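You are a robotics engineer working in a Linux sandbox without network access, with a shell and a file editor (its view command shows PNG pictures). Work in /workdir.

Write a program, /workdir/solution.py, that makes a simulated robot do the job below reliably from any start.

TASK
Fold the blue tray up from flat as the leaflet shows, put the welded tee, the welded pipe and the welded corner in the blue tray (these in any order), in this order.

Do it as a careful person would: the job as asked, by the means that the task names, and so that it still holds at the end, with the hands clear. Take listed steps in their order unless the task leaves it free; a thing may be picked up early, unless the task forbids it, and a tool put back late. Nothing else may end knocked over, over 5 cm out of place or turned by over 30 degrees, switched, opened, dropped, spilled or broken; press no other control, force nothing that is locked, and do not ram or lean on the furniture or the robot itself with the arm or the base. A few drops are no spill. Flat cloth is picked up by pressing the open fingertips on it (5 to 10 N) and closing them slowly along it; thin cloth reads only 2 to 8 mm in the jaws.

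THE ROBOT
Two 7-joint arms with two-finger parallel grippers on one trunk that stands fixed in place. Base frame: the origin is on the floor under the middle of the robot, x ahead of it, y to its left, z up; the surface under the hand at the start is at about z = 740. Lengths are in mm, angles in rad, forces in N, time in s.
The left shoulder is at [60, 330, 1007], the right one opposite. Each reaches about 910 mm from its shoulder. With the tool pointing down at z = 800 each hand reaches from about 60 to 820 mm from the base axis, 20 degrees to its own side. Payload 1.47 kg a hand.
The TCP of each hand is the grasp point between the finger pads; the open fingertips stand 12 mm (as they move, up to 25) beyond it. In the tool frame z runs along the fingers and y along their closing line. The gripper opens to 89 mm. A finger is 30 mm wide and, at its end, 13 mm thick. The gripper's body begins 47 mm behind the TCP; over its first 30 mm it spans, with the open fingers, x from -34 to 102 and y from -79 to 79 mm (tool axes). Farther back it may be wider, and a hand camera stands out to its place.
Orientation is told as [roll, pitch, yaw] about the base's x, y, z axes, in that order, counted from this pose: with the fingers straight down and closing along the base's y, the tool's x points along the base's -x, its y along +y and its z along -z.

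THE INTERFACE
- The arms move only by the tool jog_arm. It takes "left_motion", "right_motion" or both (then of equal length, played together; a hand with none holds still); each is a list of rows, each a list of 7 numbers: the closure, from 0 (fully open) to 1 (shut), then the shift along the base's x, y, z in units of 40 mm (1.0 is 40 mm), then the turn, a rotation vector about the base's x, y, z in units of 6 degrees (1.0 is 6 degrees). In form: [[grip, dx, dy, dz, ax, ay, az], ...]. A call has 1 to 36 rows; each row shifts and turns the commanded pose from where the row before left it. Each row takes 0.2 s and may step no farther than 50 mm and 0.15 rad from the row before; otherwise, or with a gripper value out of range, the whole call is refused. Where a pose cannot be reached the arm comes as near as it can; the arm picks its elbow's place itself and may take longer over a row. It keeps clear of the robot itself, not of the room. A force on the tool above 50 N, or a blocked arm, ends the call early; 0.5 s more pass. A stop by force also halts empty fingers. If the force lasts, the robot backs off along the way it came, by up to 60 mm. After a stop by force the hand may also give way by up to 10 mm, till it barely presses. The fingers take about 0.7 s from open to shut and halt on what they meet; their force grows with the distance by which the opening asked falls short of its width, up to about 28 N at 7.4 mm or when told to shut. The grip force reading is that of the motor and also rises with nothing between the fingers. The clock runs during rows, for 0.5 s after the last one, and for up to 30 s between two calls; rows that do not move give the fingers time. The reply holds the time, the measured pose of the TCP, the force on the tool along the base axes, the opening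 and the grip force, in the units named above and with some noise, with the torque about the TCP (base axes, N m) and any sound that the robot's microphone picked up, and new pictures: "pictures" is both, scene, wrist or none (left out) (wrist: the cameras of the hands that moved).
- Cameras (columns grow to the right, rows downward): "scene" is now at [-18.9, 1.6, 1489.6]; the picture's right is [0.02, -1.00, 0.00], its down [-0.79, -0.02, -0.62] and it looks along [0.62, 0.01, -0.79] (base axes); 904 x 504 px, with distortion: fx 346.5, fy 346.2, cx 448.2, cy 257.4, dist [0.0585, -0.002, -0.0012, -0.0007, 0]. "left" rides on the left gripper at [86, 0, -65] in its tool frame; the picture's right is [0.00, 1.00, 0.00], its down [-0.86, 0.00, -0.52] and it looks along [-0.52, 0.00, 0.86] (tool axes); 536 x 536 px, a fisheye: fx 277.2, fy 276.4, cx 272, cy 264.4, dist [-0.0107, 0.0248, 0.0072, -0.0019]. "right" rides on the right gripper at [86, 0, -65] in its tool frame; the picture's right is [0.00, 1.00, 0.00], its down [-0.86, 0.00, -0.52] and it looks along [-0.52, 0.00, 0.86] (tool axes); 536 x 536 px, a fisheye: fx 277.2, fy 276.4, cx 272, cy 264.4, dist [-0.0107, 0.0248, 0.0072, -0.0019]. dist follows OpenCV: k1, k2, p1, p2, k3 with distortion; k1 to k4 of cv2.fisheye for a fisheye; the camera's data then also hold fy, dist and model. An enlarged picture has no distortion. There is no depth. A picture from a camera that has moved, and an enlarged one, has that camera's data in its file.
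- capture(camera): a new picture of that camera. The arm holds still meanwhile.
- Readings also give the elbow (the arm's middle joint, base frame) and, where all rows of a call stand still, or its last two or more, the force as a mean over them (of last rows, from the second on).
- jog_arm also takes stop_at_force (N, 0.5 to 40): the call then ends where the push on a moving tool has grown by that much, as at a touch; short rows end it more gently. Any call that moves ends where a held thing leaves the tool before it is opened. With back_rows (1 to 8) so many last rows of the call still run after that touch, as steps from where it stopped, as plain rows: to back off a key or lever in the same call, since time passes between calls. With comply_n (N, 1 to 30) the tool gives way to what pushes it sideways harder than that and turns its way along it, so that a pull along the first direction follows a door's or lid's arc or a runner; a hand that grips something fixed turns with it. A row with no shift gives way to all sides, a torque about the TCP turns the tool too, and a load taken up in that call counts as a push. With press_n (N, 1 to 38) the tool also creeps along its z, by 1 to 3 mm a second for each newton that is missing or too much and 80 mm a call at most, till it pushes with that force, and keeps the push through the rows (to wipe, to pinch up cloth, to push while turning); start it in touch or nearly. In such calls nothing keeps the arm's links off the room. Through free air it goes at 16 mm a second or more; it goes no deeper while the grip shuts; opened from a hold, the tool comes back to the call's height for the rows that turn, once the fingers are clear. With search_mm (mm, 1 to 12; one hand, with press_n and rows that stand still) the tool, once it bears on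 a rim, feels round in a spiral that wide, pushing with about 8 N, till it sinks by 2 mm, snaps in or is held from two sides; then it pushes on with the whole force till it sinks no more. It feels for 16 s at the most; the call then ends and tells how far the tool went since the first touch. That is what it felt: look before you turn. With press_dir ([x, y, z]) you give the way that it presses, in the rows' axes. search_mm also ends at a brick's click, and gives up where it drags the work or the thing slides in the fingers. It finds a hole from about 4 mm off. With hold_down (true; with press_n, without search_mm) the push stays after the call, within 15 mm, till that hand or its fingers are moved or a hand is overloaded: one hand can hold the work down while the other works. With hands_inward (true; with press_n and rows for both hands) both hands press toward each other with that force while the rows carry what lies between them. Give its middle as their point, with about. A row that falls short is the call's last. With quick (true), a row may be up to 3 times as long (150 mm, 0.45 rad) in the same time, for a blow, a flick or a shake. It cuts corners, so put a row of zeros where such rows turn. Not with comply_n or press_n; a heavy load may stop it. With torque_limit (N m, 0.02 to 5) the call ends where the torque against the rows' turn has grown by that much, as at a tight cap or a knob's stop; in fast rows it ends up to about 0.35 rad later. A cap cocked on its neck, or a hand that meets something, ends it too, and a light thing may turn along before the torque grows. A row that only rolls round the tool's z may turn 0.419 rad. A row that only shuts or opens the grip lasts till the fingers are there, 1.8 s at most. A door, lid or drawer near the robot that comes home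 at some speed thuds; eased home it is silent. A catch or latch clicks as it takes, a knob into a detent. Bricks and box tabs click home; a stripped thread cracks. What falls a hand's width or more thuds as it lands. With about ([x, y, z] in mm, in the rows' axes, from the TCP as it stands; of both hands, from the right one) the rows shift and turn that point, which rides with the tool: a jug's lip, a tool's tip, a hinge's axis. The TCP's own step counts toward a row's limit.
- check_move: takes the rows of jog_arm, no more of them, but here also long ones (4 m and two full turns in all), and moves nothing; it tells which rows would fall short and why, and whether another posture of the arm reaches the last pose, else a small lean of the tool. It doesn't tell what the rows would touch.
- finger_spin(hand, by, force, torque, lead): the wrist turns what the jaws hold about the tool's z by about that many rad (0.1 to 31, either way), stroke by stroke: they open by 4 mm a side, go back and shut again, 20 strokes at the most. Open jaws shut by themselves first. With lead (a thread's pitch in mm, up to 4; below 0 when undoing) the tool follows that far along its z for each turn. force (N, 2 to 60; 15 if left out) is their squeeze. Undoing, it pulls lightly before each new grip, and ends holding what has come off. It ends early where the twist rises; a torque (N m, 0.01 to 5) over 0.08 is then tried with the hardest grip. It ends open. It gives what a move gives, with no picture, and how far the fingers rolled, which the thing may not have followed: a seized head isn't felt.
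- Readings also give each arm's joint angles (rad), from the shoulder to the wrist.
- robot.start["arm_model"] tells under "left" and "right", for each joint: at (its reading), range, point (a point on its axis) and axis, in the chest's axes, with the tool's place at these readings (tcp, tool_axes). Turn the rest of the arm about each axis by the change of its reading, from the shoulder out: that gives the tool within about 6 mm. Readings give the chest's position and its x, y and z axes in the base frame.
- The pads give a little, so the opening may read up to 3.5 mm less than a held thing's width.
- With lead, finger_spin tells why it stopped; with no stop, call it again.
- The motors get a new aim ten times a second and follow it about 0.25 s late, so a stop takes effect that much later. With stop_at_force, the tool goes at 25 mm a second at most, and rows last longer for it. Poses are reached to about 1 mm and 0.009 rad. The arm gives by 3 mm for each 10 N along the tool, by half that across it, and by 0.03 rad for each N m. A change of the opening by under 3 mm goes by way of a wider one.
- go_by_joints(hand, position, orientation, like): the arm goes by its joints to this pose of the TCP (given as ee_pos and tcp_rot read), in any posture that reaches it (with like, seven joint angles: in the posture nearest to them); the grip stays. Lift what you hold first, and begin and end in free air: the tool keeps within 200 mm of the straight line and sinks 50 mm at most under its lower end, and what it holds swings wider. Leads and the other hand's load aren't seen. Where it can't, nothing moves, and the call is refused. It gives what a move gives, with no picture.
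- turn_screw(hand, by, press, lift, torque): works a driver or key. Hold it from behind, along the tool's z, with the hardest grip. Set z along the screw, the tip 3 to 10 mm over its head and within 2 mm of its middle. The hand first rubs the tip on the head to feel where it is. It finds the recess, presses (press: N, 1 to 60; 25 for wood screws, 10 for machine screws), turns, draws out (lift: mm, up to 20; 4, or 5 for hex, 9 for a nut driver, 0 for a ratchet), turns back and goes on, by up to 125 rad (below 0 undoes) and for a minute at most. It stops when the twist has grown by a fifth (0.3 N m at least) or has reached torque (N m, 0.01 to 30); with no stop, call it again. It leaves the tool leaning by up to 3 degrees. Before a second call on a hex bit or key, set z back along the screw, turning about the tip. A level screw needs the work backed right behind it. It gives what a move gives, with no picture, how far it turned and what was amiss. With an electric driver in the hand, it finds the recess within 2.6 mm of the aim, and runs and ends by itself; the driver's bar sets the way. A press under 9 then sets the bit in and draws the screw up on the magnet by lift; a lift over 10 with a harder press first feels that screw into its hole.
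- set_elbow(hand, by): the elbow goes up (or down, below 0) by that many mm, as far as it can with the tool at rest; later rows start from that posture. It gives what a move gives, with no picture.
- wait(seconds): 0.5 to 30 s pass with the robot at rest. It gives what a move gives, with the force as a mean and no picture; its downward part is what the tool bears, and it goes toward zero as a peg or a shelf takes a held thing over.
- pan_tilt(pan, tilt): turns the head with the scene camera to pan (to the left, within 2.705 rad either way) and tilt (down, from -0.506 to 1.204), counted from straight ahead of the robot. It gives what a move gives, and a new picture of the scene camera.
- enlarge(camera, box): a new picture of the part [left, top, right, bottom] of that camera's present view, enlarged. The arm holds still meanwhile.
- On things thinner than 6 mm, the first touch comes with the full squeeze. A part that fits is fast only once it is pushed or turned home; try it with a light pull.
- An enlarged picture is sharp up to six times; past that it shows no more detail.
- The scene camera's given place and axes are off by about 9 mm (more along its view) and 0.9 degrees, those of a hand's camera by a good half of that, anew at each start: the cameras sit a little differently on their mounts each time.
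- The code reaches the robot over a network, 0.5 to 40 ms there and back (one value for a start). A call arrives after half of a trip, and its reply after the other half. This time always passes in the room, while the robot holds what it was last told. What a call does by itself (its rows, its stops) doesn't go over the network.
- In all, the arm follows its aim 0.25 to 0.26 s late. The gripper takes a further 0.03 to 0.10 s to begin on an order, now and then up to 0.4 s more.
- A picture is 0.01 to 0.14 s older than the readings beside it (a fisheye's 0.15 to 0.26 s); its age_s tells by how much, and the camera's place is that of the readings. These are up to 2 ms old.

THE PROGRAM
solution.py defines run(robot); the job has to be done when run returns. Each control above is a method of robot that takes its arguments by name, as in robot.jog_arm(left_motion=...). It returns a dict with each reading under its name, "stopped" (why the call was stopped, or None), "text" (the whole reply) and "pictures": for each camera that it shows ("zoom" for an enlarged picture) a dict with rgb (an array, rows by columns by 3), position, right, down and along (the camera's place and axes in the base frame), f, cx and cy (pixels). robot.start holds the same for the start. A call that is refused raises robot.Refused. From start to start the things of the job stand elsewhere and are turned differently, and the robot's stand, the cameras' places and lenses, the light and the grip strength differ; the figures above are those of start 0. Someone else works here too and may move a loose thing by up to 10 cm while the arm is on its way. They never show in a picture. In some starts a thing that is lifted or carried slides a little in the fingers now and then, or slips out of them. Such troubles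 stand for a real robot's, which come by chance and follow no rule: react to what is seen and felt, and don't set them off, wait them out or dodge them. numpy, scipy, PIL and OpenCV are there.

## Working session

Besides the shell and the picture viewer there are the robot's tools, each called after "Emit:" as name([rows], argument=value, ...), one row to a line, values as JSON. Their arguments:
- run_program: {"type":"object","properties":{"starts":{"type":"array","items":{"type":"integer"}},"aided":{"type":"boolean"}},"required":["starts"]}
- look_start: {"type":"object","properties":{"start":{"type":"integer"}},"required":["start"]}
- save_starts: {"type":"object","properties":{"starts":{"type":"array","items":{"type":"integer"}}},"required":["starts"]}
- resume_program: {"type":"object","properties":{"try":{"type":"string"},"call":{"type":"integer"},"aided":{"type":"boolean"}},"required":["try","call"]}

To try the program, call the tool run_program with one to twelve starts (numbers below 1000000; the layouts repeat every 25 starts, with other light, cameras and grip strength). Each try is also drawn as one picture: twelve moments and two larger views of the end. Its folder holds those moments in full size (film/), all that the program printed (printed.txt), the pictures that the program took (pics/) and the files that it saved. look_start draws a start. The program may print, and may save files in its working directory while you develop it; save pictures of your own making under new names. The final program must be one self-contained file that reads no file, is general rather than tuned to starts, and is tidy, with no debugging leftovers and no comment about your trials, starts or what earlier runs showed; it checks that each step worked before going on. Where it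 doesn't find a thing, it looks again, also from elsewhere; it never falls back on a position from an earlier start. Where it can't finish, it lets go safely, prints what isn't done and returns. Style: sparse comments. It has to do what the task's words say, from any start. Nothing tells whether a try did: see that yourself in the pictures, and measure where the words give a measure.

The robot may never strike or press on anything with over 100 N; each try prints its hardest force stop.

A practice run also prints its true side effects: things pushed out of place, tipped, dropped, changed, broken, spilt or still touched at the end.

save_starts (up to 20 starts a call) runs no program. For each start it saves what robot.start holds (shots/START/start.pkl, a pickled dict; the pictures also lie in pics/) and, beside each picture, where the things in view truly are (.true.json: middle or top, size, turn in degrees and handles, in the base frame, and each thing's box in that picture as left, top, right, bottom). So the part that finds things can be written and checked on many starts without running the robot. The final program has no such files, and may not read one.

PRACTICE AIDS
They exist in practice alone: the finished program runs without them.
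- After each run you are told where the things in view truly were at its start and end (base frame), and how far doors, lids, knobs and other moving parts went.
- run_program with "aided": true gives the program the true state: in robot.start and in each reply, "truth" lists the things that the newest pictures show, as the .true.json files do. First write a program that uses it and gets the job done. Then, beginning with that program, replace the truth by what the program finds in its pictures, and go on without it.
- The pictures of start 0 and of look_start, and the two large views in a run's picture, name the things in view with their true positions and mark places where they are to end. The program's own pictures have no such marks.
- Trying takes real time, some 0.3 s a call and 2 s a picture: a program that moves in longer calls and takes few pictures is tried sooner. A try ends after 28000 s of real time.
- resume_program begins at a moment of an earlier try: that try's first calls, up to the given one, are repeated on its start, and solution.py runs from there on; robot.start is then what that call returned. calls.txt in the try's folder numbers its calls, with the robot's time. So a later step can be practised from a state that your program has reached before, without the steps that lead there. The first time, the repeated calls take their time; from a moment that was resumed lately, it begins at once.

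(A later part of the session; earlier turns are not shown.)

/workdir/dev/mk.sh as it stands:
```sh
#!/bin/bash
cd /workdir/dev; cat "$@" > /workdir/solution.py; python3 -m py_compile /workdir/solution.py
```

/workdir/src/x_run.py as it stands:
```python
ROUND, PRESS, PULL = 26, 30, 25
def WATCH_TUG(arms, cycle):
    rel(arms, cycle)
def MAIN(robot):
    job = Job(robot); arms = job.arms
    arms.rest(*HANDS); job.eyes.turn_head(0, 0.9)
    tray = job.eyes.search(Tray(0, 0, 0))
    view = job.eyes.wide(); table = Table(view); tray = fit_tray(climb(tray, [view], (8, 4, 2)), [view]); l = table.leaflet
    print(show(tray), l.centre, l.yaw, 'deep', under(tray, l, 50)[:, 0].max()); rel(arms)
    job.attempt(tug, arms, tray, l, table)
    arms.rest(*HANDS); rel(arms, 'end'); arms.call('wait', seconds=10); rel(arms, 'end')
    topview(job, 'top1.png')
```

```bash
cd /workdir/src; cat a_base.py b_tray.py
```

```text
"""Folds the blue tray from its flat blank and puts the three welded parts in it."""
import copy
import re
from collections import Counter
from functools import partial

import cv2
import numpy as np
from scipy.ndimage import map_coordinates
from scipy.optimize import least_squares
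from scipy.spatial.transform import Rotation

HANDS = ('left', 'right')
OTHER = {'left': 'right', 'right': 'left'}
SIDE = {'left': 1, 'right': -1}
DOWN = np.diag([-1.0, 1.0, -1.0])
UP = np.array([0.0, 0.0, 1.0])
STILL = [(None, None, None)]
OPENING = 89.0
TABLE = 740.0
POSTURE = [-1.6, 0.6, 1.6, 2.1, -0.5, 1.2, -2.4]
HAND_BODY = [[(-8, 8), (-81, 81), (-100, -36)], [(-38, 38), (-50, 50), (-260, -47)], [(68, 104), (-16, 16), (-104, -60)],
             [(25, 70), (-6, 6), (-130, -90)], [(-67, -30), (-22, 22), (-145, -95)]]
JOINT_GIVE = np.array([0.5, 0.74, 1.66, 2.08, 5.5, 1.77, 0.0]) * 1e-6


class Trouble(Exception):
    """A step went wrong; the hands have to be freed before anything else is tried."""


class GiveUp(Exception):
    """The job cannot be finished."""


def vec(*values):
    return np.array(values, float)


def sin(degrees):
    return np.sin(np.radians(degrees))


def cos(degrees):
    return np.cos(np.radians(degrees))


def turn(rotvec):
    return Rotation.from_rotvec(rotvec).as_matrix()


def rx(degrees):
    return turn([np.radians(degrees), 0, 0])


def ry(degrees):
    return turn([0, np.radians(degrees), 0])


def rz(degrees):
    return turn([0, 0, np.radians(degrees)])


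def wrap(degrees, period=360):
    return (degrees + period / 2) % period - period / 2


def norm(v):
    return np.linalg.norm(v, axis=-1)


def closure(width):
    return float(np.clip(1 - width / OPENING, 0, 1))


def finger_length(grip):
    """How far the fingertips stand beyond the TCP."""
    return np.interp(grip, [0, 0.125, 0.25, 0.375, 0.5, 0.75, 1], [12.4, 16.3, 19.5, 22, 23.9, 25.3, 24.5])


def tip_at(point, rot, grip, finger=0):
    """The waypoint that puts one finger's inner tip edge (0: the middle between both) at a point."""
    return point - rot @ vec(0, finger * OPENING / 2 * (1 - grip), finger_length(grip)), rot, grip


def shoulder(hand):
    return vec(60, 330 * SIDE[hand], TABLE)


def nearer_hand(place):
    return 'left' if place[1] > 0 else 'right'


def heading(way):
    return np.degrees(np.arctan2(way[1], way[0]))


def wrist_yaw(hand, place, line):
    """The yaw, within the wrist's range at that place, that makes the fingers close along a heading."""
    return wrap(line + 90 - (middle := heading(place - shoulder(hand)) + 100 * SIDE[hand]), 180) + middle


def clearance(pose, points):
    """How far a hand in that pose stays from the points, and all but its fingers from the table."""
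    place, rot, grip = pose
    half = OPENING / 2 * (1 - grip)
    boxes = np.array([[(-15, 15), (-half - 13, half + 13), (-5, finger_length(grip))],
                      [(-12, 12), (-half - 30, half + 30), (-47, -5)], *HAND_BODY])
    local = ((points - place) @ rot)[:, None]
    gap = norm(np.maximum(np.maximum(boxes[..., 0] - local, local - boxes[..., 1]), 0)).min(initial=99)
    return min(gap, place[2] - TABLE + (boxes[2:] * rot[2][:, None]).min(axis=2).sum(axis=1).min())


class Arms:
    """Keeps the readings and the commanded poses, and turns waypoints (place, axes, closure) into rows."""

    def __init__(self, robot):
        self.robot = robot
        self.state = dict(robot.start)
        self.aim = {h: self.pose(h) for h in HANDS}
        self.grip = {h: closure(self.width(h)) for h in HANDS}
        self.clicks = 0

    def call(self, control, **args):
        reply = getattr(self.robot, control)(**args)
        self.state.update(reply)
        self.clicks += sum(line.count('click') for line in reply['text'].split('\n') if line.startswith('heard'))
        return reply

    def pose(self, hand):
        rot = Rotation.from_euler('xyz', self.state[hand + '_tcp_rot']).as_matrix() @ DOWN
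        return vec(*self.state[hand + '_ee_pos']), rot

    def force(self, hand):
        return vec(*self.state[hand + '_contact_force'])

    def width(self, hand):
        return self.state[hand + '_gripper_width']

    def joints(self, hand):
        """Point and axis of every joint, from the shoulder out, and the fingertip, in the chest's axes."""
        model = self.state['arm_model'][hand]
        rot, shift, joints = np.eye(3), np.zeros(3), []
        for point, axis, at, now in zip(model['point'], model['axis'], model['at'], self.state[hand + '_joint angles']):
            point, axis = rot @ point + shift, rot @ axis
            joints.append((point, axis))
            step = turn(axis * (now - at))
            rot, shift = step @ rot, step @ (shift - point) + point
        along = rot @ model['tool_axes'][2]
        return joints, rot @ model['tcp'] + shift + 24 * along, along

    def give(self, hand, force):
        """How far the fingertip yields to a force on it."""
        joints, tip, along = self.joints(hand)
        jacobian = np.array([np.cross(axis, tip - point) for point, axis in joints]).T
        return (jacobian * JOINT_GIVE @ jacobian.T + 0.16 * np.outer(along, along) + 0.04 * np.eye(3)) @ force

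    def rows(self, hand, way, step, swing):
        (place, rot), grip = self.aim[hand], self.grip[hand]
        rows = []
        for to_place, to_rot, to_grip in way:
            to_place = place if to_place is None else to_place
            to_rot = rot if to_rot is None else to_rot
            grip = grip if to_grip is None else to_grip
            shift, angle = to_place - place, Rotation.from_matrix(to_rot @ rot.T).as_rotvec()
            count = int(max(1, np.ceil(max(norm(shift) / step, norm(angle) / swing))))
            rows += [[float(v) for v in (grip, *shift / count / 40, *np.degrees(angle) / count / 6)]] * count
            place, rot = to_place, to_rot
        return rows, (place, rot), grip

    def both(self, ways, step=40, swing=0.14, carrying=False):
        """Plays the hands' waypoints together. False if a carried thing left the fingers."""
        plans = {h: self.rows(h, way, step, swing) for h, way in ways.items()}
        count = max(len(rows) for rows, _, _ in plans.values())
        for hand, (rows, self.aim[hand], self.grip[hand]) in plans.items():
            rows += [[self.grip[hand], 0, 0, 0, 0, 0, 0]] * (count - len(rows))
        for first in range(0, count, 36):
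            reply = self.call('jog_arm', **{h + '_motion': plan[0][first:first + 36] for h, plan in plans.items()})
            short = [float(mm) + 60 * float(rad) for mm, rad in re.findall(r'short by ([\d.]+) mm and ([\d.]+) rad', reply['text'])]
            stopped = reply['stopped'] or ('out of reach' if max(short, default=0) > 6 else None)
            if not stopped:
                continue
            self.aim.update({h: self.pose(h) for h in plans})
            if 'left the tool' not in stopped:
                raise Trouble(stopped)
            if carrying:
                return False
            return self.both({h: [(*plan[1], plan[2])] for h, plan in plans.items()}, step, swing)
        return True

    def move(self, hand, *way, **how):
        return self.both({hand: way}, **how)

    def feel(self, hand, place, force):
        """Goes toward a place till something is touched. Returns how far short of it the hand stopped."""
        rows, self.aim[hand], _ = self.rows(hand, [(place, None, None)], 5, 1)
        reply = self.call('jog_arm', stop_at_force=force, **{hand + '_motion': rows})
        if reply['stopped']:
            self.aim[hand] = self.pose(hand)
        return norm(self.aim[hand][0] - place)

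    def reaches(self, hand, *way):
        rows = self.rows(hand, way, 150, 0.5)[0]
        return 'every row is in reach' in self.robot.check_move(**{hand + '_motion': rows})['text']

    def settle(self, *hands):
        """In free air: takes the poses that the hands really have as the commanded ones."""
        self.both({h: STILL * 2 for h in hands})
        self.aim.update({h: self.pose(h) for h in hands})

    def unwind(self, hand, place, rot):
        """Goes to a pose in free air by the joints, into the arm's usual posture."""
        angles = Rotation.from_matrix(rot @ DOWN).as_euler('xyz')
        self.call('go_by_joints', hand=hand, position=place.tolist(), orientation=angles.tolist(), like=POSTURE)
        self.settle(hand)

    def rest(self, *hands):
        """Puts hands out to the sides, where their cameras look at the middle of the table."""
        for hand in hands:
            side, here = SIDE[hand], self.pose(hand)[0]
            place = vec(440, 460 * side, 1000)
            if norm(here - place) < 5:
                continue
            if here[2] < 1000:
                try:
                    self.move(hand, (vec(*here[:2], max(here[2], 900)), None, None), (vec(480, 300 * side, 980), None, 0))
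                except Trouble:
                    pass
            self.unwind(hand, place, rx(-40 * side) @ rz(15 * side) @ DOWN)

    def withdraw(self):
        """Opens the fingers a little and takes both hands straight up, whatever they were doing."""
        for hand in HANDS:
            for _ in range(4):
                place, rot = self.aim[hand] = self.pose(hand)
                if place[2] > TABLE + 125:
                    break
                try:
                    self.move(hand, (None, None, closure(self.width(hand) + 14)), *STILL * 2)
                    self.move(hand, (vec(*place[:2], TABLE + 140), None, None), step=15)
                except Trouble:
                    pass


# The blank, in its own axes: x across the tray, y along it. Sides (x) and ends (y) are told by their sign.
HALF_WIDTH, HALF_LENGTH, CARD = 66.5, 108.0, 3.0
WALL, OUTER, STRIP, INNER = 63.0, 63.5, 7.0, 60.5
EAR_HINGE = 105.0
WALL_EDGE = HALF_WIDTH + WALL
FLAP_EDGE = HALF_LENGTH + OUTER + STRIP + INNER
SIGNS = (1, -1)
CREASES = ([('wall', s) for s in SIGNS] + [('ear', s, e) for s in SIGNS for e in SIGNS]
           + [(name, e) for name in ('outer', 'strip', 'inner') for e in SIGNS])


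class Thing:
    """Something that lies on the table at x and y, turned by yaw degrees."""

    def __init__(self, x, y, yaw):
        self.centre, self.yaw, self.rot = vec(x, y, TABLE), yaw, rz(yaw)

    def at(self, x, y, z):
        return self.centre + self.rot @ vec(x, y, z)

    def local(self, points):
        return (points - self.centre) @ self.rot

    def moved(self, x, y, yaw):
        other = copy.copy(self)
        Thing.__init__(other, x, y, yaw)
        return other

    def shifted(self, shift):
        return self.moved(*(vec(*self.centre[:2], self.yaw) + shift))


class Tray(Thing):
    """The blank, with how far each crease is bent, in degrees."""
    colour, radius = 'blue', 150

    def __init__(self, x, y, yaw, bend=None):
        super().__init__(x, y, yaw)
        self.bend = bend or dict.fromkeys(CREASES, 0.0)

    def flap(self, end):
        """The slope of the inner wall: 0 when flat, 270 when it hangs down inside."""
        return sum(self.bend[name, end] for name in ('outer', 'strip', 'inner'))

    def hidden(self):
        """The creases that are rolled into an end wall; only then does it stay upright."""
        return [c for c in CREASES if c[0] in ('ear', 'strip', 'inner') and self.bend['outer', c[-1]] > 80]

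    def bent(self, bend):
        return Tray(*self.centre[:2], self.yaw, {**self.bend, **bend})

    def panels(self):
        """Each panel's origin and its axes: along its crease, away from it, and out of its inner face."""
        x, y, z = self.rot.T

        def hinged(origin, along, out, normal, angle):
            c, s = cos(angle), sin(angle)
            return origin, np.array([along, out * c + normal * s, normal * c - out * s])

        middle = self.centre + z * CARD / 2
        frames = {('floor',): (middle, self.rot.T)}
        for s in SIGNS:
            origin, axes = frames['wall', s] = hinged(middle + s * HALF_WIDTH * x, y, s * x, z, self.bend['wall', s])
            for e in SIGNS:
                frames['ear', s, e] = hinged(origin + e * EAR_HINGE * y, axes[1], e * y, axes[2], self.bend['ear', s, e])
            origin, axes = middle, np.array([x, s * y, z])
            for name, length in (('outer', HALF_LENGTH), ('strip', OUTER), ('inner', STRIP)):
                origin, axes = frames[name, s] = hinged(origin + length * axes[1], *axes, self.bend[name, s])
        return frames

    def solids(self):
        return [origin + OUTLINES[name[0]] @ axes[:2] for name, (origin, axes) in self.panels().items()]

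    def covers(self, point):
        """Whether a point lies well within the flat blank."""
        x, y = np.abs(self.local(point)[:2])
        return (x < WALL_EDGE - 20 and y < 150) or (x < 45 and y < FLAP_EDGE - 20)

    def points(self):
        return np.vstack([origin + RIMS[name[0]][:, :2] @ axes[:2] for name, (origin, axes) in self.panels().items()])


def rim(corners, spacing=6):
    """Points along a polygon's sides, each with the way that its side runs."""
    corners = np.array(corners, float)
    points = []
    for start, stop in zip(corners, np.roll(corners, -1, axis=0)):
        count = int(norm(stop - start) / spacing)
        points += [[*(start + (stop - start) * (i + 0.5) / count), *(stop - start) / norm(stop - start)]
                   for i in range(count)]
    return np.array(points)


def rectangle(x0, y0, x1, y1):
    return [(x0, y0), (x1, y0), (x1, y1), (x0, y1)]


OUTLINES = {'floor': rectangle(-HALF_WIDTH, -HALF_LENGTH, HALF_WIDTH, HALF_LENGTH),
            'wall': rectangle(-106.3, -1.5, 106.3, WALL),
            'ear': [(3.8, -1.5), (60.9, -1.5), (58.3, 37.5), (45, 62.2), (7.1, 62.2), (3.8, 58.1)],
            'outer': rectangle(-67.3, -1.5, 67.3, OUTER + 1.3),
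            'strip': rectangle(-63.3, -1.5, 63.3, STRIP + 1.5),
            'inner': [(-63.3, 0), (63.3, 0), (60, INNER), (-60, INNER)]}
RIMS = {name: rim(corners) for name, corners in OUTLINES.items()}
RIMS['floor'] = np.vstack([rim(rectangle(35.5 * s - 14, 101.5 * e - 2.4, 35.5 * s + 14, 101.5 * e + 2.4)[::-1])
                           for s in SIGNS for e in SIGNS])


# Each part is a prism: its length, the convex pieces of its profile, and the rolls in which it can lie (None: on end).
PRISMS = {'tee': (56, [rectangle(-20, -18, 20, -12), rectangle(-3, -12, 3, 18)], (0, 119.5, None)),
          'pipe': (40, [[(16.2 * cos(a), 16.2 * sin(a)) for a in range(0, 360, 20)]], (None, 0)),
          'corner': (36, [rectangle(-20, -20, 20, -14), rectangle(-20, -14, -14, 20)], (None, 0, 225))}
LEAVES = {'tee': [(0, 6, 0, 6)], 'corner': [(9, -17, 90, 6), (-17, 9, 0, 6)],
          'pipe': [(0, 0, yaw, 32) for yaw in range(0, 180, 30)]}


class Part(Thing):
    colour, radius = 'steel', 25

    def __init__(self, name, roll, x, y, yaw):
        super().__init__(x, y, yaw)
        self.name, self.roll = name, roll
        self.length, profile, rolls = PRISMS[name]
        self.usual = roll == rolls[0]
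        lie = np.eye(3) if roll is None else rx(90) @ rz(roll)
        pieces = [np.array([(*corner, z) for corner in piece for z in (-self.length / 2, self.length / 2)]) @ lie.T
                  for piece in profile]
        low, high = np.vstack(pieces).min(axis=0), np.vstack(pieces).max(axis=0)
        self.pieces = [piece - ((low[0] + high[0]) / 2, 0, low[2]) for piece in pieces]
        self.height = high[2] - low[2]

    def solids(self):
        return [self.centre + piece @ self.rot.T for piece in self.pieces]

    def points(self):
        shares = np.linspace(0, 1, 5)[:, None, None, None]
        return np.vstack([(shares * s + (1 - shares) * s[:, None]).reshape(-1, 3) for s in self.solids()])

    def grasps(self):
        """Where the fingertips may close on it: the point between them, the heading of their line, the width."""
        if self.roll is None:
            return [(self.at(x, y, self.height - 25), self.yaw + yaw, width) for x, y, yaw, width in LEAVES[self.name]]
        by_ends = self.at(0, 0, 4), self.yaw + 90, self.length
        if self.name == 'corner' and self.roll == 0:
            by_ends = self.at(-8, 0, 4), *by_ends[1:]
        if self.name == 'corner':
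            return [by_ends]
        if self.name == 'pipe':
            return [(self.at(0, 0, 5), self.yaw, 32), by_ends]
        return [(self.at(0, 0, 13), self.yaw, 6), by_ends] if self.usual else [by_ends]


class Leaflet(Thing):
    """An easel, told by the middle of its foot. Its board leans back along its x."""
    HALF, DEPTH, SLOPE, LEAN = 210, 193, 297, 27

    def points(self):
        return np.array([self.at(up * sin(self.LEAN), y, up * cos(self.LEAN))
                         for up in np.linspace(0, self.SLOPE, 20) for y in np.linspace(-self.HALF, self.HALF, 29)])

    def solids(self):
        base = [self.at(self.DEPTH, s * self.HALF, 0) for s in SIGNS]
        return [np.vstack([self.points()[[0, 28, -29, -1]], base])]
```

```bash
cd /workdir/src; cat x_jam.py x_job.py; cat dev.sh mk.sh; ls ../runs | tr '\n' ' ' | cut -c1-3000
```

```text
def rel(arms, tag='', cams=('scene',)):
    for c in cams: arms.call('capture', camera=c)
    t = true_tray(); L = TRUTH.pop('leaflet', None)
    print(arms.n, tag, 't=%.0f' % arms.state['clock'], *['%s %s %s' % (h[0], arms.pose(h)[0] - (0, 0, 740), arms.force(h)) for h in HANDS],
          '| T %d %d %d' % (*t.centre[:2], t.yaw), *[''.join(map(str, k)) + '=%.0f' % v for k, v in t.bend.items() if abs(v) > 3], (L['centre'], L['yaw']) if L else '')
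    return t
def topview(job, name, x0=950, x1=330, y0=420, y1=-420, k=1.2):
    v = job.eyes.zoom('scene', np.array([(x, y, TABLE) for x in (x0, x1) for y in (y0, y1)]))
    X, Y = np.meshgrid(np.arange(x0, x1, -k), np.arange(y0, y1, -k), indexing='ij')
    uv = v.project(np.stack([X, Y, X * 0 + 742], -1)).astype('f4')
    cv2.imwrite(name, cv2.remap(v.picture['rgb'], uv[..., 0], uv[..., 1], cv2.INTER_CUBIC)[..., ::-1])
def poker(hand, point, way, lean, force=0, lift=0, arms=None):
    """closed fingers; the leading bottom edge at point; way = horizontal push direction"""
    yaw = wrist_yaw(hand, point, heading(way) + 90)
    rot = turn(np.cross(UP, way) * -np.radians(lean)) @ rz(yaw) @ DOWN
    corner = vec(15 * np.sign(rot[:, 0] @ way), 0, 24.5)
    place = point - rot @ corner
    if arms: place = place - arms.give(hand, -way * force + UP * lift)
    return place, rot, 1
def clip(poly, axis, sign, bound):
    out = []
    for a, b in zip(poly, np.roll(poly, -1, axis=0)):
        da, db = sign * (a[axis] - bound), sign * (b[axis] - bound)
        if da >= 0: out.append(a)
        if da * db < 0: out.append(a + (b - a) * da / (da - db))
    return np.array(out).reshape(-1, 2)
def overlaps(t, l):
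    res = {}
    for n, s in zip(t.panels(), t.solids()):
        p = l.local(s)[:, :2]
        for axis, sign, bound in ((0, 1, 0), (1, 1, -l.HALF), (1, -1, l.HALF)): p = clip(p, axis, sign, bound) if len(p) else p
        if len(p): res[n] = p
    return res
def true_leaflet():
    t = TRUTH['leaflet']; yaw = wrap(t['yaw'] + 90, 180)
    return Leaflet(*(vec(*t['centre']) - rz(yaw) @ vec(94, 0, 0))[:2], yaw)
def rel(arms, tag='', cams=('scene',)):
    for c in cams: arms.call('capture', camera=c)
    t = true_tray(); l = true_leaflet() if 'leaflet' in TRUTH else None
    print(arms.n, tag, 't=%.0f' % arms.state['clock'], *['%s %s %s' % (h[0], arms.pose(h)[0] - (0, 0, 740), np.round(arms.force(h)).astype(int)) for h in HANDS],
          '| T %d %d %d' % (*t.centre[:2], t.yaw), *[''.join(map(str, k)) + '=%.0f' % v for k, v in t.bend.items() if abs(v) > 4],
          *(['L %d %d %d |' % (*l.centre[:2], l.yaw)] + ['%s:%.0f' % (''.join(map(str, n))[:1] + ''.join(map(str, n[1:])), p[:, 0].max()) for n, p in overlaps(t, l).items()] if l else []))
    return t, l

_zoom = Eyes.zoom
def _zoom2(s, cam, pts, grain=2.0):
    v = _zoom(s, cam, pts, grain); s.arms.state['errors'] = dict(s.errors); record('zoom', s.arms, {cam: v.picture}); return v
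Eyes.zoom = _zoom2
def sp(p): return '%s/%s(%.0f %.0f %.0f)' % (p.name, p.roll, *p.centre[:2], p.yaw)
def _wrap(cls, name, after):
    f = getattr(cls, name)
    def g(s, *a, **k):
        r = f(s, *a, **k); after(s, r, *a); return r
    g.__name__ = name; setattr(cls, name, g)
_wrap(Job, 'look', lambda s, r: print(s.arms.n, show(s.tray), ('| ' + show(true_tray())) if TRUTH else ''))
_wrap(Job, 'survey', lambda s, r: print('   parts', *[sp(p) for p in s.parts], 'front', s.table.front(40), 'leaflet %.0f %.0f %.1f' % (*s.table.leaflet.centre[:2], s.table.leaflet.yaw) if s.table.leaflet else None))
_wrap(Job, 'check_inside', lambda s, r: print('   inside', *[sp(p) for p in s.inside]))
_wrap(Eyes, 'calibrate', lambda s, r, t: print('   cal', {k: np.round(v, 2).tolist() for k, v in s.errors.items()}))
_att = Job.attempt
def _att2(s, step, *a):
    print('>>', s.arms.n, step.__name__, *[sp(x) if isinstance(x, Part) else x for x in a if isinstance(x, (str, int, Part, list))]); return _att(s, step, *a)
Job.attempt = _att2
_pick = pick
def pick(arms, hand, g):
    print('   pick', hand, sp(g.part), 'yaw %.0f lean %.0f w %.0f' % (g.yaw, g.lean, g.width)); _pick(arms, hand, g); print('   width', arms.width(hand))
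_bring = bring
def bring(arms, hand, g, goal, floor):
    print('   to', sp(goal)); _bring(arms, hand, g, goal, floor)
_run = run
def run(robot):
    import traceback, sys
    try: (MAIN or _run)(robot)
    except Exception: print(*traceback.format_exc().split('\n')[-8:], sep='\n')
    _print(open('log.txt').read()[-200:].split('\n')[-2])
MAIN = None
def resumed(robot, err, tray=None):
    s = robot.start
    r = robot.jog_arm(pictures='both', **{h + '_motion': [[closure(s[h + '_gripper_width']), 0, 0, 0, 0, 0, 0]] for h in HANDS})
    s.update(r); job = Job(robot)
    job.eyes.errors.update({k: np.array(v) for k, v in err.items()})
    if tray:
        x, y, yaw, *b = tray
        keys = [('wall', 1), ('wall', -1), ('ear', 1, 1), ('ear', -1, 1), ('ear', 1, -1), ('ear', -1, -1)] + [(n, e) for e in SIGNS for n in ('outer', 'strip', 'inner')]
        job.tray = Tray(x, y, yaw).bent(dict(zip(keys, b)))
    return job
SNAPS = []
def snap(job, pts, cams=('scene',), margin=60):
    for c in cams: SNAPS.append(job.eyes.around(c, pts, margin).picture['rgb'])
def sheet(cols=4, w=400, name='sheet.png'):
    ims = [cv2.resize(i, (w, w * 3 // 4), interpolation=cv2.INTER_AREA) for i in SNAPS]
    ims += [ims[0] * 0] * (-len(ims) % cols)
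    cv2.imwrite(name, np.vstack([np.hstack(ims[k:k + cols]) for k in range(0, len(ims), cols)])[..., ::-1])
WATCH = []; WHOLE = True
_mv = Arms.move
def _mv2(s, h, *way, **kw):
    if not WATCH or h != WATCH[0]: return _mv(s, h, *way, **kw)
    r = True
    for w in ([way] if WHOLE else [[x] for x in way]):
        r = _mv(s, h, *w, **kw)
        if w[0] is STILL[0] or s.pose(h)[0][2] > 860: continue
        s.call('capture', camera='scene'); e = SIDE[h]
        if TRUTH:
            b = true_tray()
            print('   ', s.n, len(SNAPS), 'p', s.pose(h)[0] - (0, 0, 740), s.force(h), 'w', s.width(h), '%.0f %.0f %.0f |' % (b.bend['outer', e], b.bend['strip', e], b.flap(e)), ' '.join('%.0f' % b.bend[k] for k in (('ear', 1, e), ('ear', -1, e), ('wall', 1), ('wall', -1))), '| %d %d %d' % (*b.centre[:2], b.yaw))
        if len(WATCH) > 1: WATCH[1]()
    return r
Arms.move = _mv2
_TR = open('trace.txt', 'w', buffering=1)
_call3 = Arms.call
def _call4(s, control, **a):
    r = _call3(s, control, **a)
    if control != 'enlarge' and 'left_ee_pos' in r:
        _print(s.n, control[:4], *['%s %s %s w%.1f' % (h[0], s.pose(h)[0] - (0, 0, 740), s.force(h), s.width(h)) for h in HANDS], '|', *[np.round(s.state[h + '_joint angles'], 1) for h in HANDS], file=_TR)
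    return r
Arms.call = _call4
JOB = []
_ji = Job.__init__
def _ji2(s, r): _ji(s, r); JOB.append(s)
Job.__init__ = _ji2
def shot(tag, pts, margin=60):
    for c in ('scene',): cv2.imwrite('shot_%d_%s.png' % (JOB[0].arms.n, tag), JOB[0].eyes.around(c, pts, margin).picture['rgb'][..., ::-1])
#!/bin/bash
cd /workdir/src; ./mk.sh a_base.py b_tray.py c_see.py c_eyes.py d_fold.py d_free.py e_parts.py f_job.py z_dbg.py y_truth.py x_job.py x_jam.py x_run.py
#!/bin/bash
cd /workdir/src; cat "$@" > /workdir/solution.py; python3 -m py_compile /workdir/solution.py
002_start0 003_start7 004_start7 005_start7 006_start7 007_start7 008_start7 009_start7 010_start7 011_start7 012_start7 013_start7 014_start7 015_start7 016_start7 017_start7 018_start7 019_start7 020_start7 021_start7 022_start7 023_start7 024_start7 025_start7 026_start7 027_start7 028_start7 029_start7 030_start7 031_start7 032_start7 033_start7 034_start7 035_start7 036_start8 037_start8 038_start0 038_start8 039_start33 040_start8 041_start3 041_start8 042_start3 042_start8 043_start3 044_start3 044_start8 045_start0 045_start3 046_start3 047_start3 048_start0 048_start4 048_start9 049_start0 049_start4 050_start6 050_start9 051_start6 052_start6 053_start6 054_start7 055_start7 056_start6 057_start6 058_start25 058_start26 058_start27 058_start28 058_start29 058_start30 058_start32 058_start33 058_start34 058_start35 058_start36 059_start31 060_start26 060_start27 060_start35 061_start26 062_start26 063_start27 063_start30 063_start32 064_start30 065_start30 066_start27 067_start27 068_start27 069_start27 070_start27 071_start27 072_start27 073_start27 074_start27 075_start0 076_start0 077_start0 077_start3 077_start4 077_start8 077_start9 078_start0 078_start4 078_start8 078_start9 
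```

View /workdir/runs/078_start9/top1.png

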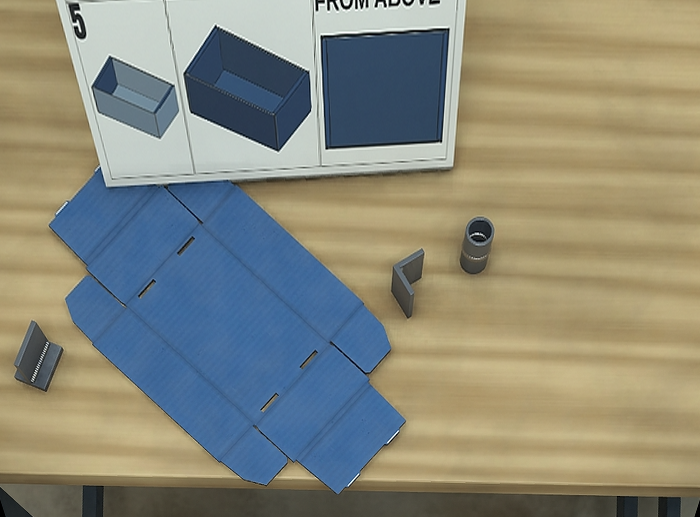

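```bash
cd /workdir/runs; for r in 041_start8 044_start8 045_start0 048_start0 049_start4 077_start0; do echo "=== $r"; awk '/^def MAIN/{p=1} p' $r/solution.py | tail -45 | cut -c1-200; done 2>&1 | head -190
```

```text
=== 041_start8
=== 044_start8
=== 045_start0
=== 048_start0
=== 049_start4
=== 077_start0
def MAIN(robot):
    job = Job(robot); arms = job.arms
    arms.rest(*HANDS); job.eyes.turn_head(0, 0.9)
    l = Table(job.eyes.wide()).leaflet; topview(job, 'top0.png'); t, _ = rel(arms)
    ov = overlaps(t, l); yj = np.vstack(list(ov.values()))[:, 1].mean(); yj = np.clip(yj, -155, 155)
    J = l.at(0, yj, 0); push = nearer_hand(J); pinh = OTHER[push]
    cands = [t.at(x, y, CARD) for x in range(-100, 101, 10) for y in range(-90, 91, 10)]
    cands = [c for c in cands if abs(l.local(c)[1] - yj) < 0.35 * -l.local(c)[0] and c[0] > 440]
    pin = max(cands, key=lambda c: min(-l.local(c)[0], 270) + 0.3 * SIDE[pinh] * l.local(c)[1] - 0.5 * abs(l.local(c)[1] - yj))
    print('leaflet', l.centre, l.yaw, 'J', J, push, 'pin', pin, list(ov))
    way = l.rot[:, 0]; rot = l.rot @ ry(-30) @ DOWN
    def face(d, z=16, f=0): return l.at(d + 8, yj, z) - rot @ vec(-15, 0, 12.4) - arms.give(push, -way * f), rot, 0
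    arms.move(push, face(-25, 140), face(-25, 20)); arms.settle(push)
    press_down(arms, pinh, tip_at(pin + UP * 2, rx(-25 * SIDE[pinh]) @ rz(90 * SIDE[pinh]) @ DOWN, 1), 42)
    arms.move(push, face(-10), step=5); rel(arms, 'pin')
    d, f = -10, 0
    for i in range(24):
        if i < 8: f = min(32, f + 4); arms.move(push, face(d, 16, f), *STILL * 3, step=4)
        else: arms.move(push, face(d, 16, f), *STILL * 3, step=4); arms.call('wait', seconds=30)
        now = -arms.force(push) @ way
        if i >= 7: rel(arms, '%.0f' % d)
        if i > 8 and now < 5: break
        d += np.clip(0.6 * (f - now), -5, 7)
    arms.move(push, face(d, 16, 0), face(d - 30, 20), step=5); arms.move(push, face(d - 30, 140))
    lift_off(arms, pinh); arms.rest(*HANDS); rel(arms, 'end')
    topview(job, 'top1.png')
```

```bash
cd /workdir/runs; for r in 077_start0 077_start4 077_start8 077_start9; do echo "=== $r"; cut -c1-190 $r/log.txt | head -24; done; python3 -c "import mujoco" 
```

```text
=== 077_start0
9  t=15 l [439.7 460.1 260.3] [0 0 0] r [ 440.2 -460.   259.8] [ 0  1 -1] | T 618 -36 -16
leaflet [ 750.9 -104.9  740. ] -0.5 J [752.2  43.5 740. ] left pin [513.6 -37.3 743. ] [('wall', 1), ('ear', 1, 1)]
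16 pin t=30 l [730.5  41.9  21.4] [-1  0  2] r [512.5 -47.9  30.6] [ 3  2 47] | T 618 -34 -16 L 752 -97 1 | w1:22 e11:28
25 8 t=43 l [752.2  39.4  27.1] [-26  -4   1] r [516.3 -48.   30.7] [10  6 41] | T 622 -38 -18 L 759 -107 -1 | w1:17 e11:23
28 12 t=74 l [757.6  39.   29.1] [-22  -5   1] r [517.6 -47.9  30.5] [12  6 40] | T 624 -39 -19 L 762 -107 -2 | w1:15 e11:21
31 18 t=107 l [762.5  37.2  29.4] [-24  -7   2] r [519.2 -48.2  30.5] [15  6 38] | T 626 -40 -19 L 766 -110 -2 | w1:12 e11:19
34 22 t=139 l [766.3  36.1  29.6] [-25  -7   2] r [520.1 -48.5  30.5] [17  6 38] | T 627 -41 -20 L 769 -111 -2 | w1:12 e11:18
37 27 t=170 l [770.   35.8  29.6] [-25  -7   2] r [520.6 -48.9  30.6] [18  7 37] | T 628 -41 -20 L 772 -112 -2 | w1:10 e11:16
   STOP 39 stopped (right hand): the force on the tool passed its limit at 50 N (the readings are from after the stop); the commanded pose is now the measured one
  > 39 stopped (right hand): the force on the tool passed its limit at 50 N (the readings are from after the stop); the commanded pose is now the measured one
40 31 t=193 l [778.   37.6  33.4] [-1 -1  0] r [516.4 -51.8  32.8] [2 0 1] | T 634 -38 -20 L 784 -111 -2 | w1:3 e11:10
   STOP 41 stopped in row 1 (left hand): the held thing left the tool; the commanded pose is now the measured one
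52 end t=214 l [440.4 459.4 260.6] [0 0 0] r [ 439.9 -459.7  260.5] [1 0 0] | T 551 51 -15 wall1=5 L 739 -48 -5 |
=== 077_start4
8  t=11 l [439.8 460.  260. ] [0 0 0] r [ 440.1 -460.1  259.9] [1 1 0] | T 575 3 51
leaflet [751.9 -26.9 740. ] 7.0 J [754.5 -47.6 740. ] right pin [481.  -49.5 743. ] [('ear', 1, -1), ('inner', -1)]
   !! hand gap 9 at 10
15 pin t=26 l [479.  -34.1  30.6] [10 -6 38] r [735.9 -50.9  23. ] [-5 -6 14] | T 572 -1 53 L 771 -17 9 | e1-1:2 i-1:15
24 30 t=39 l [485.6 -28.8  30.6] [15 -1 38] r [782.  -46.3  34.1] [-26  -2   8] | T 580 8 54 L 782 -13 10 | e1-1:1 i-1:14
27 33 t=71 l [483.4 -27.7  30.4] [11  5 46] r [793.7 -53.7  35. ] [-5 -1  4] | T 584 15 56 L 792 -19 13 | e1-1:0 i-1:11
   STOP 28 stopped in row 1 (right hand): the held thing left the tool; the commanded pose is now the measured one
   STOP 29 stopped in row 3 (left hand): the force on the tool passed its limit at 50 N (the readings are from after the stop); the commanded pose is now the measured one
    return self.both({h: [(*plan[1], plan[2])] for h, plan in plans.items()}, step, swing)
           ~~~~~~~~~^^^^^^^^^^^^^^^^^^^^^^^^^^^^^^^^^^^^^^^^^^^^^^^^^^^^^^^^^^^^^^^^^^^^^^
  File "solution.py", line 1389, in _both2
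    return _both(s,ways,step,swing,**kw)
  File "solution.py", line 184, in both
    raise Trouble(stopped)
<run_path>.Trouble: stopped in row 3 (left hand): the force on the tool passed its limit at 50 N (the readings are from after the stop); the commanded pose is now the measured one

=== 077_start8
8  t=12 l [439.6 460.2 259.6] [0 0 0] r [ 440.  -459.6  259.9] [-1  0  0] | T 577 90 62
leaflet [725.   -0.2 740. ] 1.5 J [723.3  65.6 740. ] left pin [450.6  44.  743. ] [('wall', 1), ('ear', 1, -1), ('outer', -1), ('strip', -1), ('inner', -1)]
15 pin t=27 l [701.9  65.1  22.5] [-3  0  5] r [449.3  33.2  30.6] [ 6  6 42] | T 567 89 62 L 738 -2 4 | e1-1:36 o-1:18 s-1:22 i-1:70
   STOP 22 stopped in row 3 (right hand): the force on the tool passed its limit at 50 N (the readings are from after the stop); the commanded pose is now the measured one
    return self.both({hand: way}, **how)
           ~~~~~~~~~^^^^^^^^^^^^^^^^^^^^
  File "solution.py", line 1389, in _both2
    return _both(s,ways,step,swing,**kw)
  File "solution.py", line 184, in both
    raise Trouble(stopped)
<run_path>.Trouble: stopped in row 3 (right hand): the force on the tool passed its limit at 50 N (the readings are from after the stop); the commanded pose is now the measured one

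=== 077_start9
9  t=15 l [440.  460.1 259.7] [0 0 0] r [ 440.1 -459.8  260. ] [0 0 0] | T 564 167 -44
leaflet [747.9  79.3 740. ] 5.0 J [734.4 233.7 740. ] left pin [464.3 207.7 743. ] [('ear', 1, 1), ('strip', 1), ('inner', 1)]
   STOP 14 stopped in row 17 (right hand): the arm was blocked; the commanded pose is now the measured one
    return self.both({hand: way}, **how)
           ~~~~~~~~~^^^^^^^^^^^^^^^^^^^^
  File "solution.py", line 1389, in _both2
    return _both(s,ways,step,swing,**kw)
  File "solution.py", line 184, in both
    raise Trouble(stopped)
<run_path>.Trouble: stopped in row 17 (right hand): the arm was blocked; the commanded pose is now the measured one
```

```bash
cd /workdir/runs; grep -l "101.5, *[-0-9C]\|slot" */solution.py | tr '\n' ' '; echo; for r in 044_start8 048_start0; do echo "== $r"; awk '/^def run/{c++} c>=1' $r/solution.py | tail -38 | cut -c1-220; cut -c1-170 $r/log.txt | head -20; done
```

```text
054_start7/solution.py 055_start7/solution.py 
== 044_start8
def run(robot):
    g = Rig(robot); g.cap(); t=Tray(g)
    fx,fy={591:(735,195),519:(716,55),618:(750,150),575:(745,175),564:(735,305)}[min((591,519,618,575,564),key=lambda v:abs(v-t.c[0]))]
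    g.go(right=[(A(400,-420,1000),)], left=[(A(520,fy+130,950),rz(105)@R0),(None,rz(210)@R0)])
    R=rz(-55)@ry(-65)@rz(-90)@R0
    g.mv('left',(A(fx-40,fy+110,900),R),(A(fx+35,fy+80,832),R)); c=g.cap('left')['pictures']['left']
    u,v=project(c,A(fx+20,fy-130,750)[None])[0]; g.take(robot.enlarge(camera='left',box=[int(u-70),int(v-70),int(u+70),int(v+70)]))
    for n,v in g.T.items():
        if v.get('centre',[0])[0]>690: print(n,v['centre'],v.get('now'),v.get('pivot'),v.get('handles'),v.get('tilt'))
== 048_start0
def run(robot):
    g = Rig(robot)
    g.go(left=[(A(430,400,950),R0)],right=[(A(400,-400,950),R0)]); c=g.zoom_at(A(620,50,740),200)['pictures']['zoom']; topview(c,'top.png')
    for n,v in g.T.items():
        if v.get('centre',[0])[0]>660: print(n,v['centre'],v.get('now'),v.get('pivot'),v.get('handles'),v.get('yaw'))cut: 044_start8/log.txt: No such file or directory
cut: 048_start0/log.txt: No such file or directory
```

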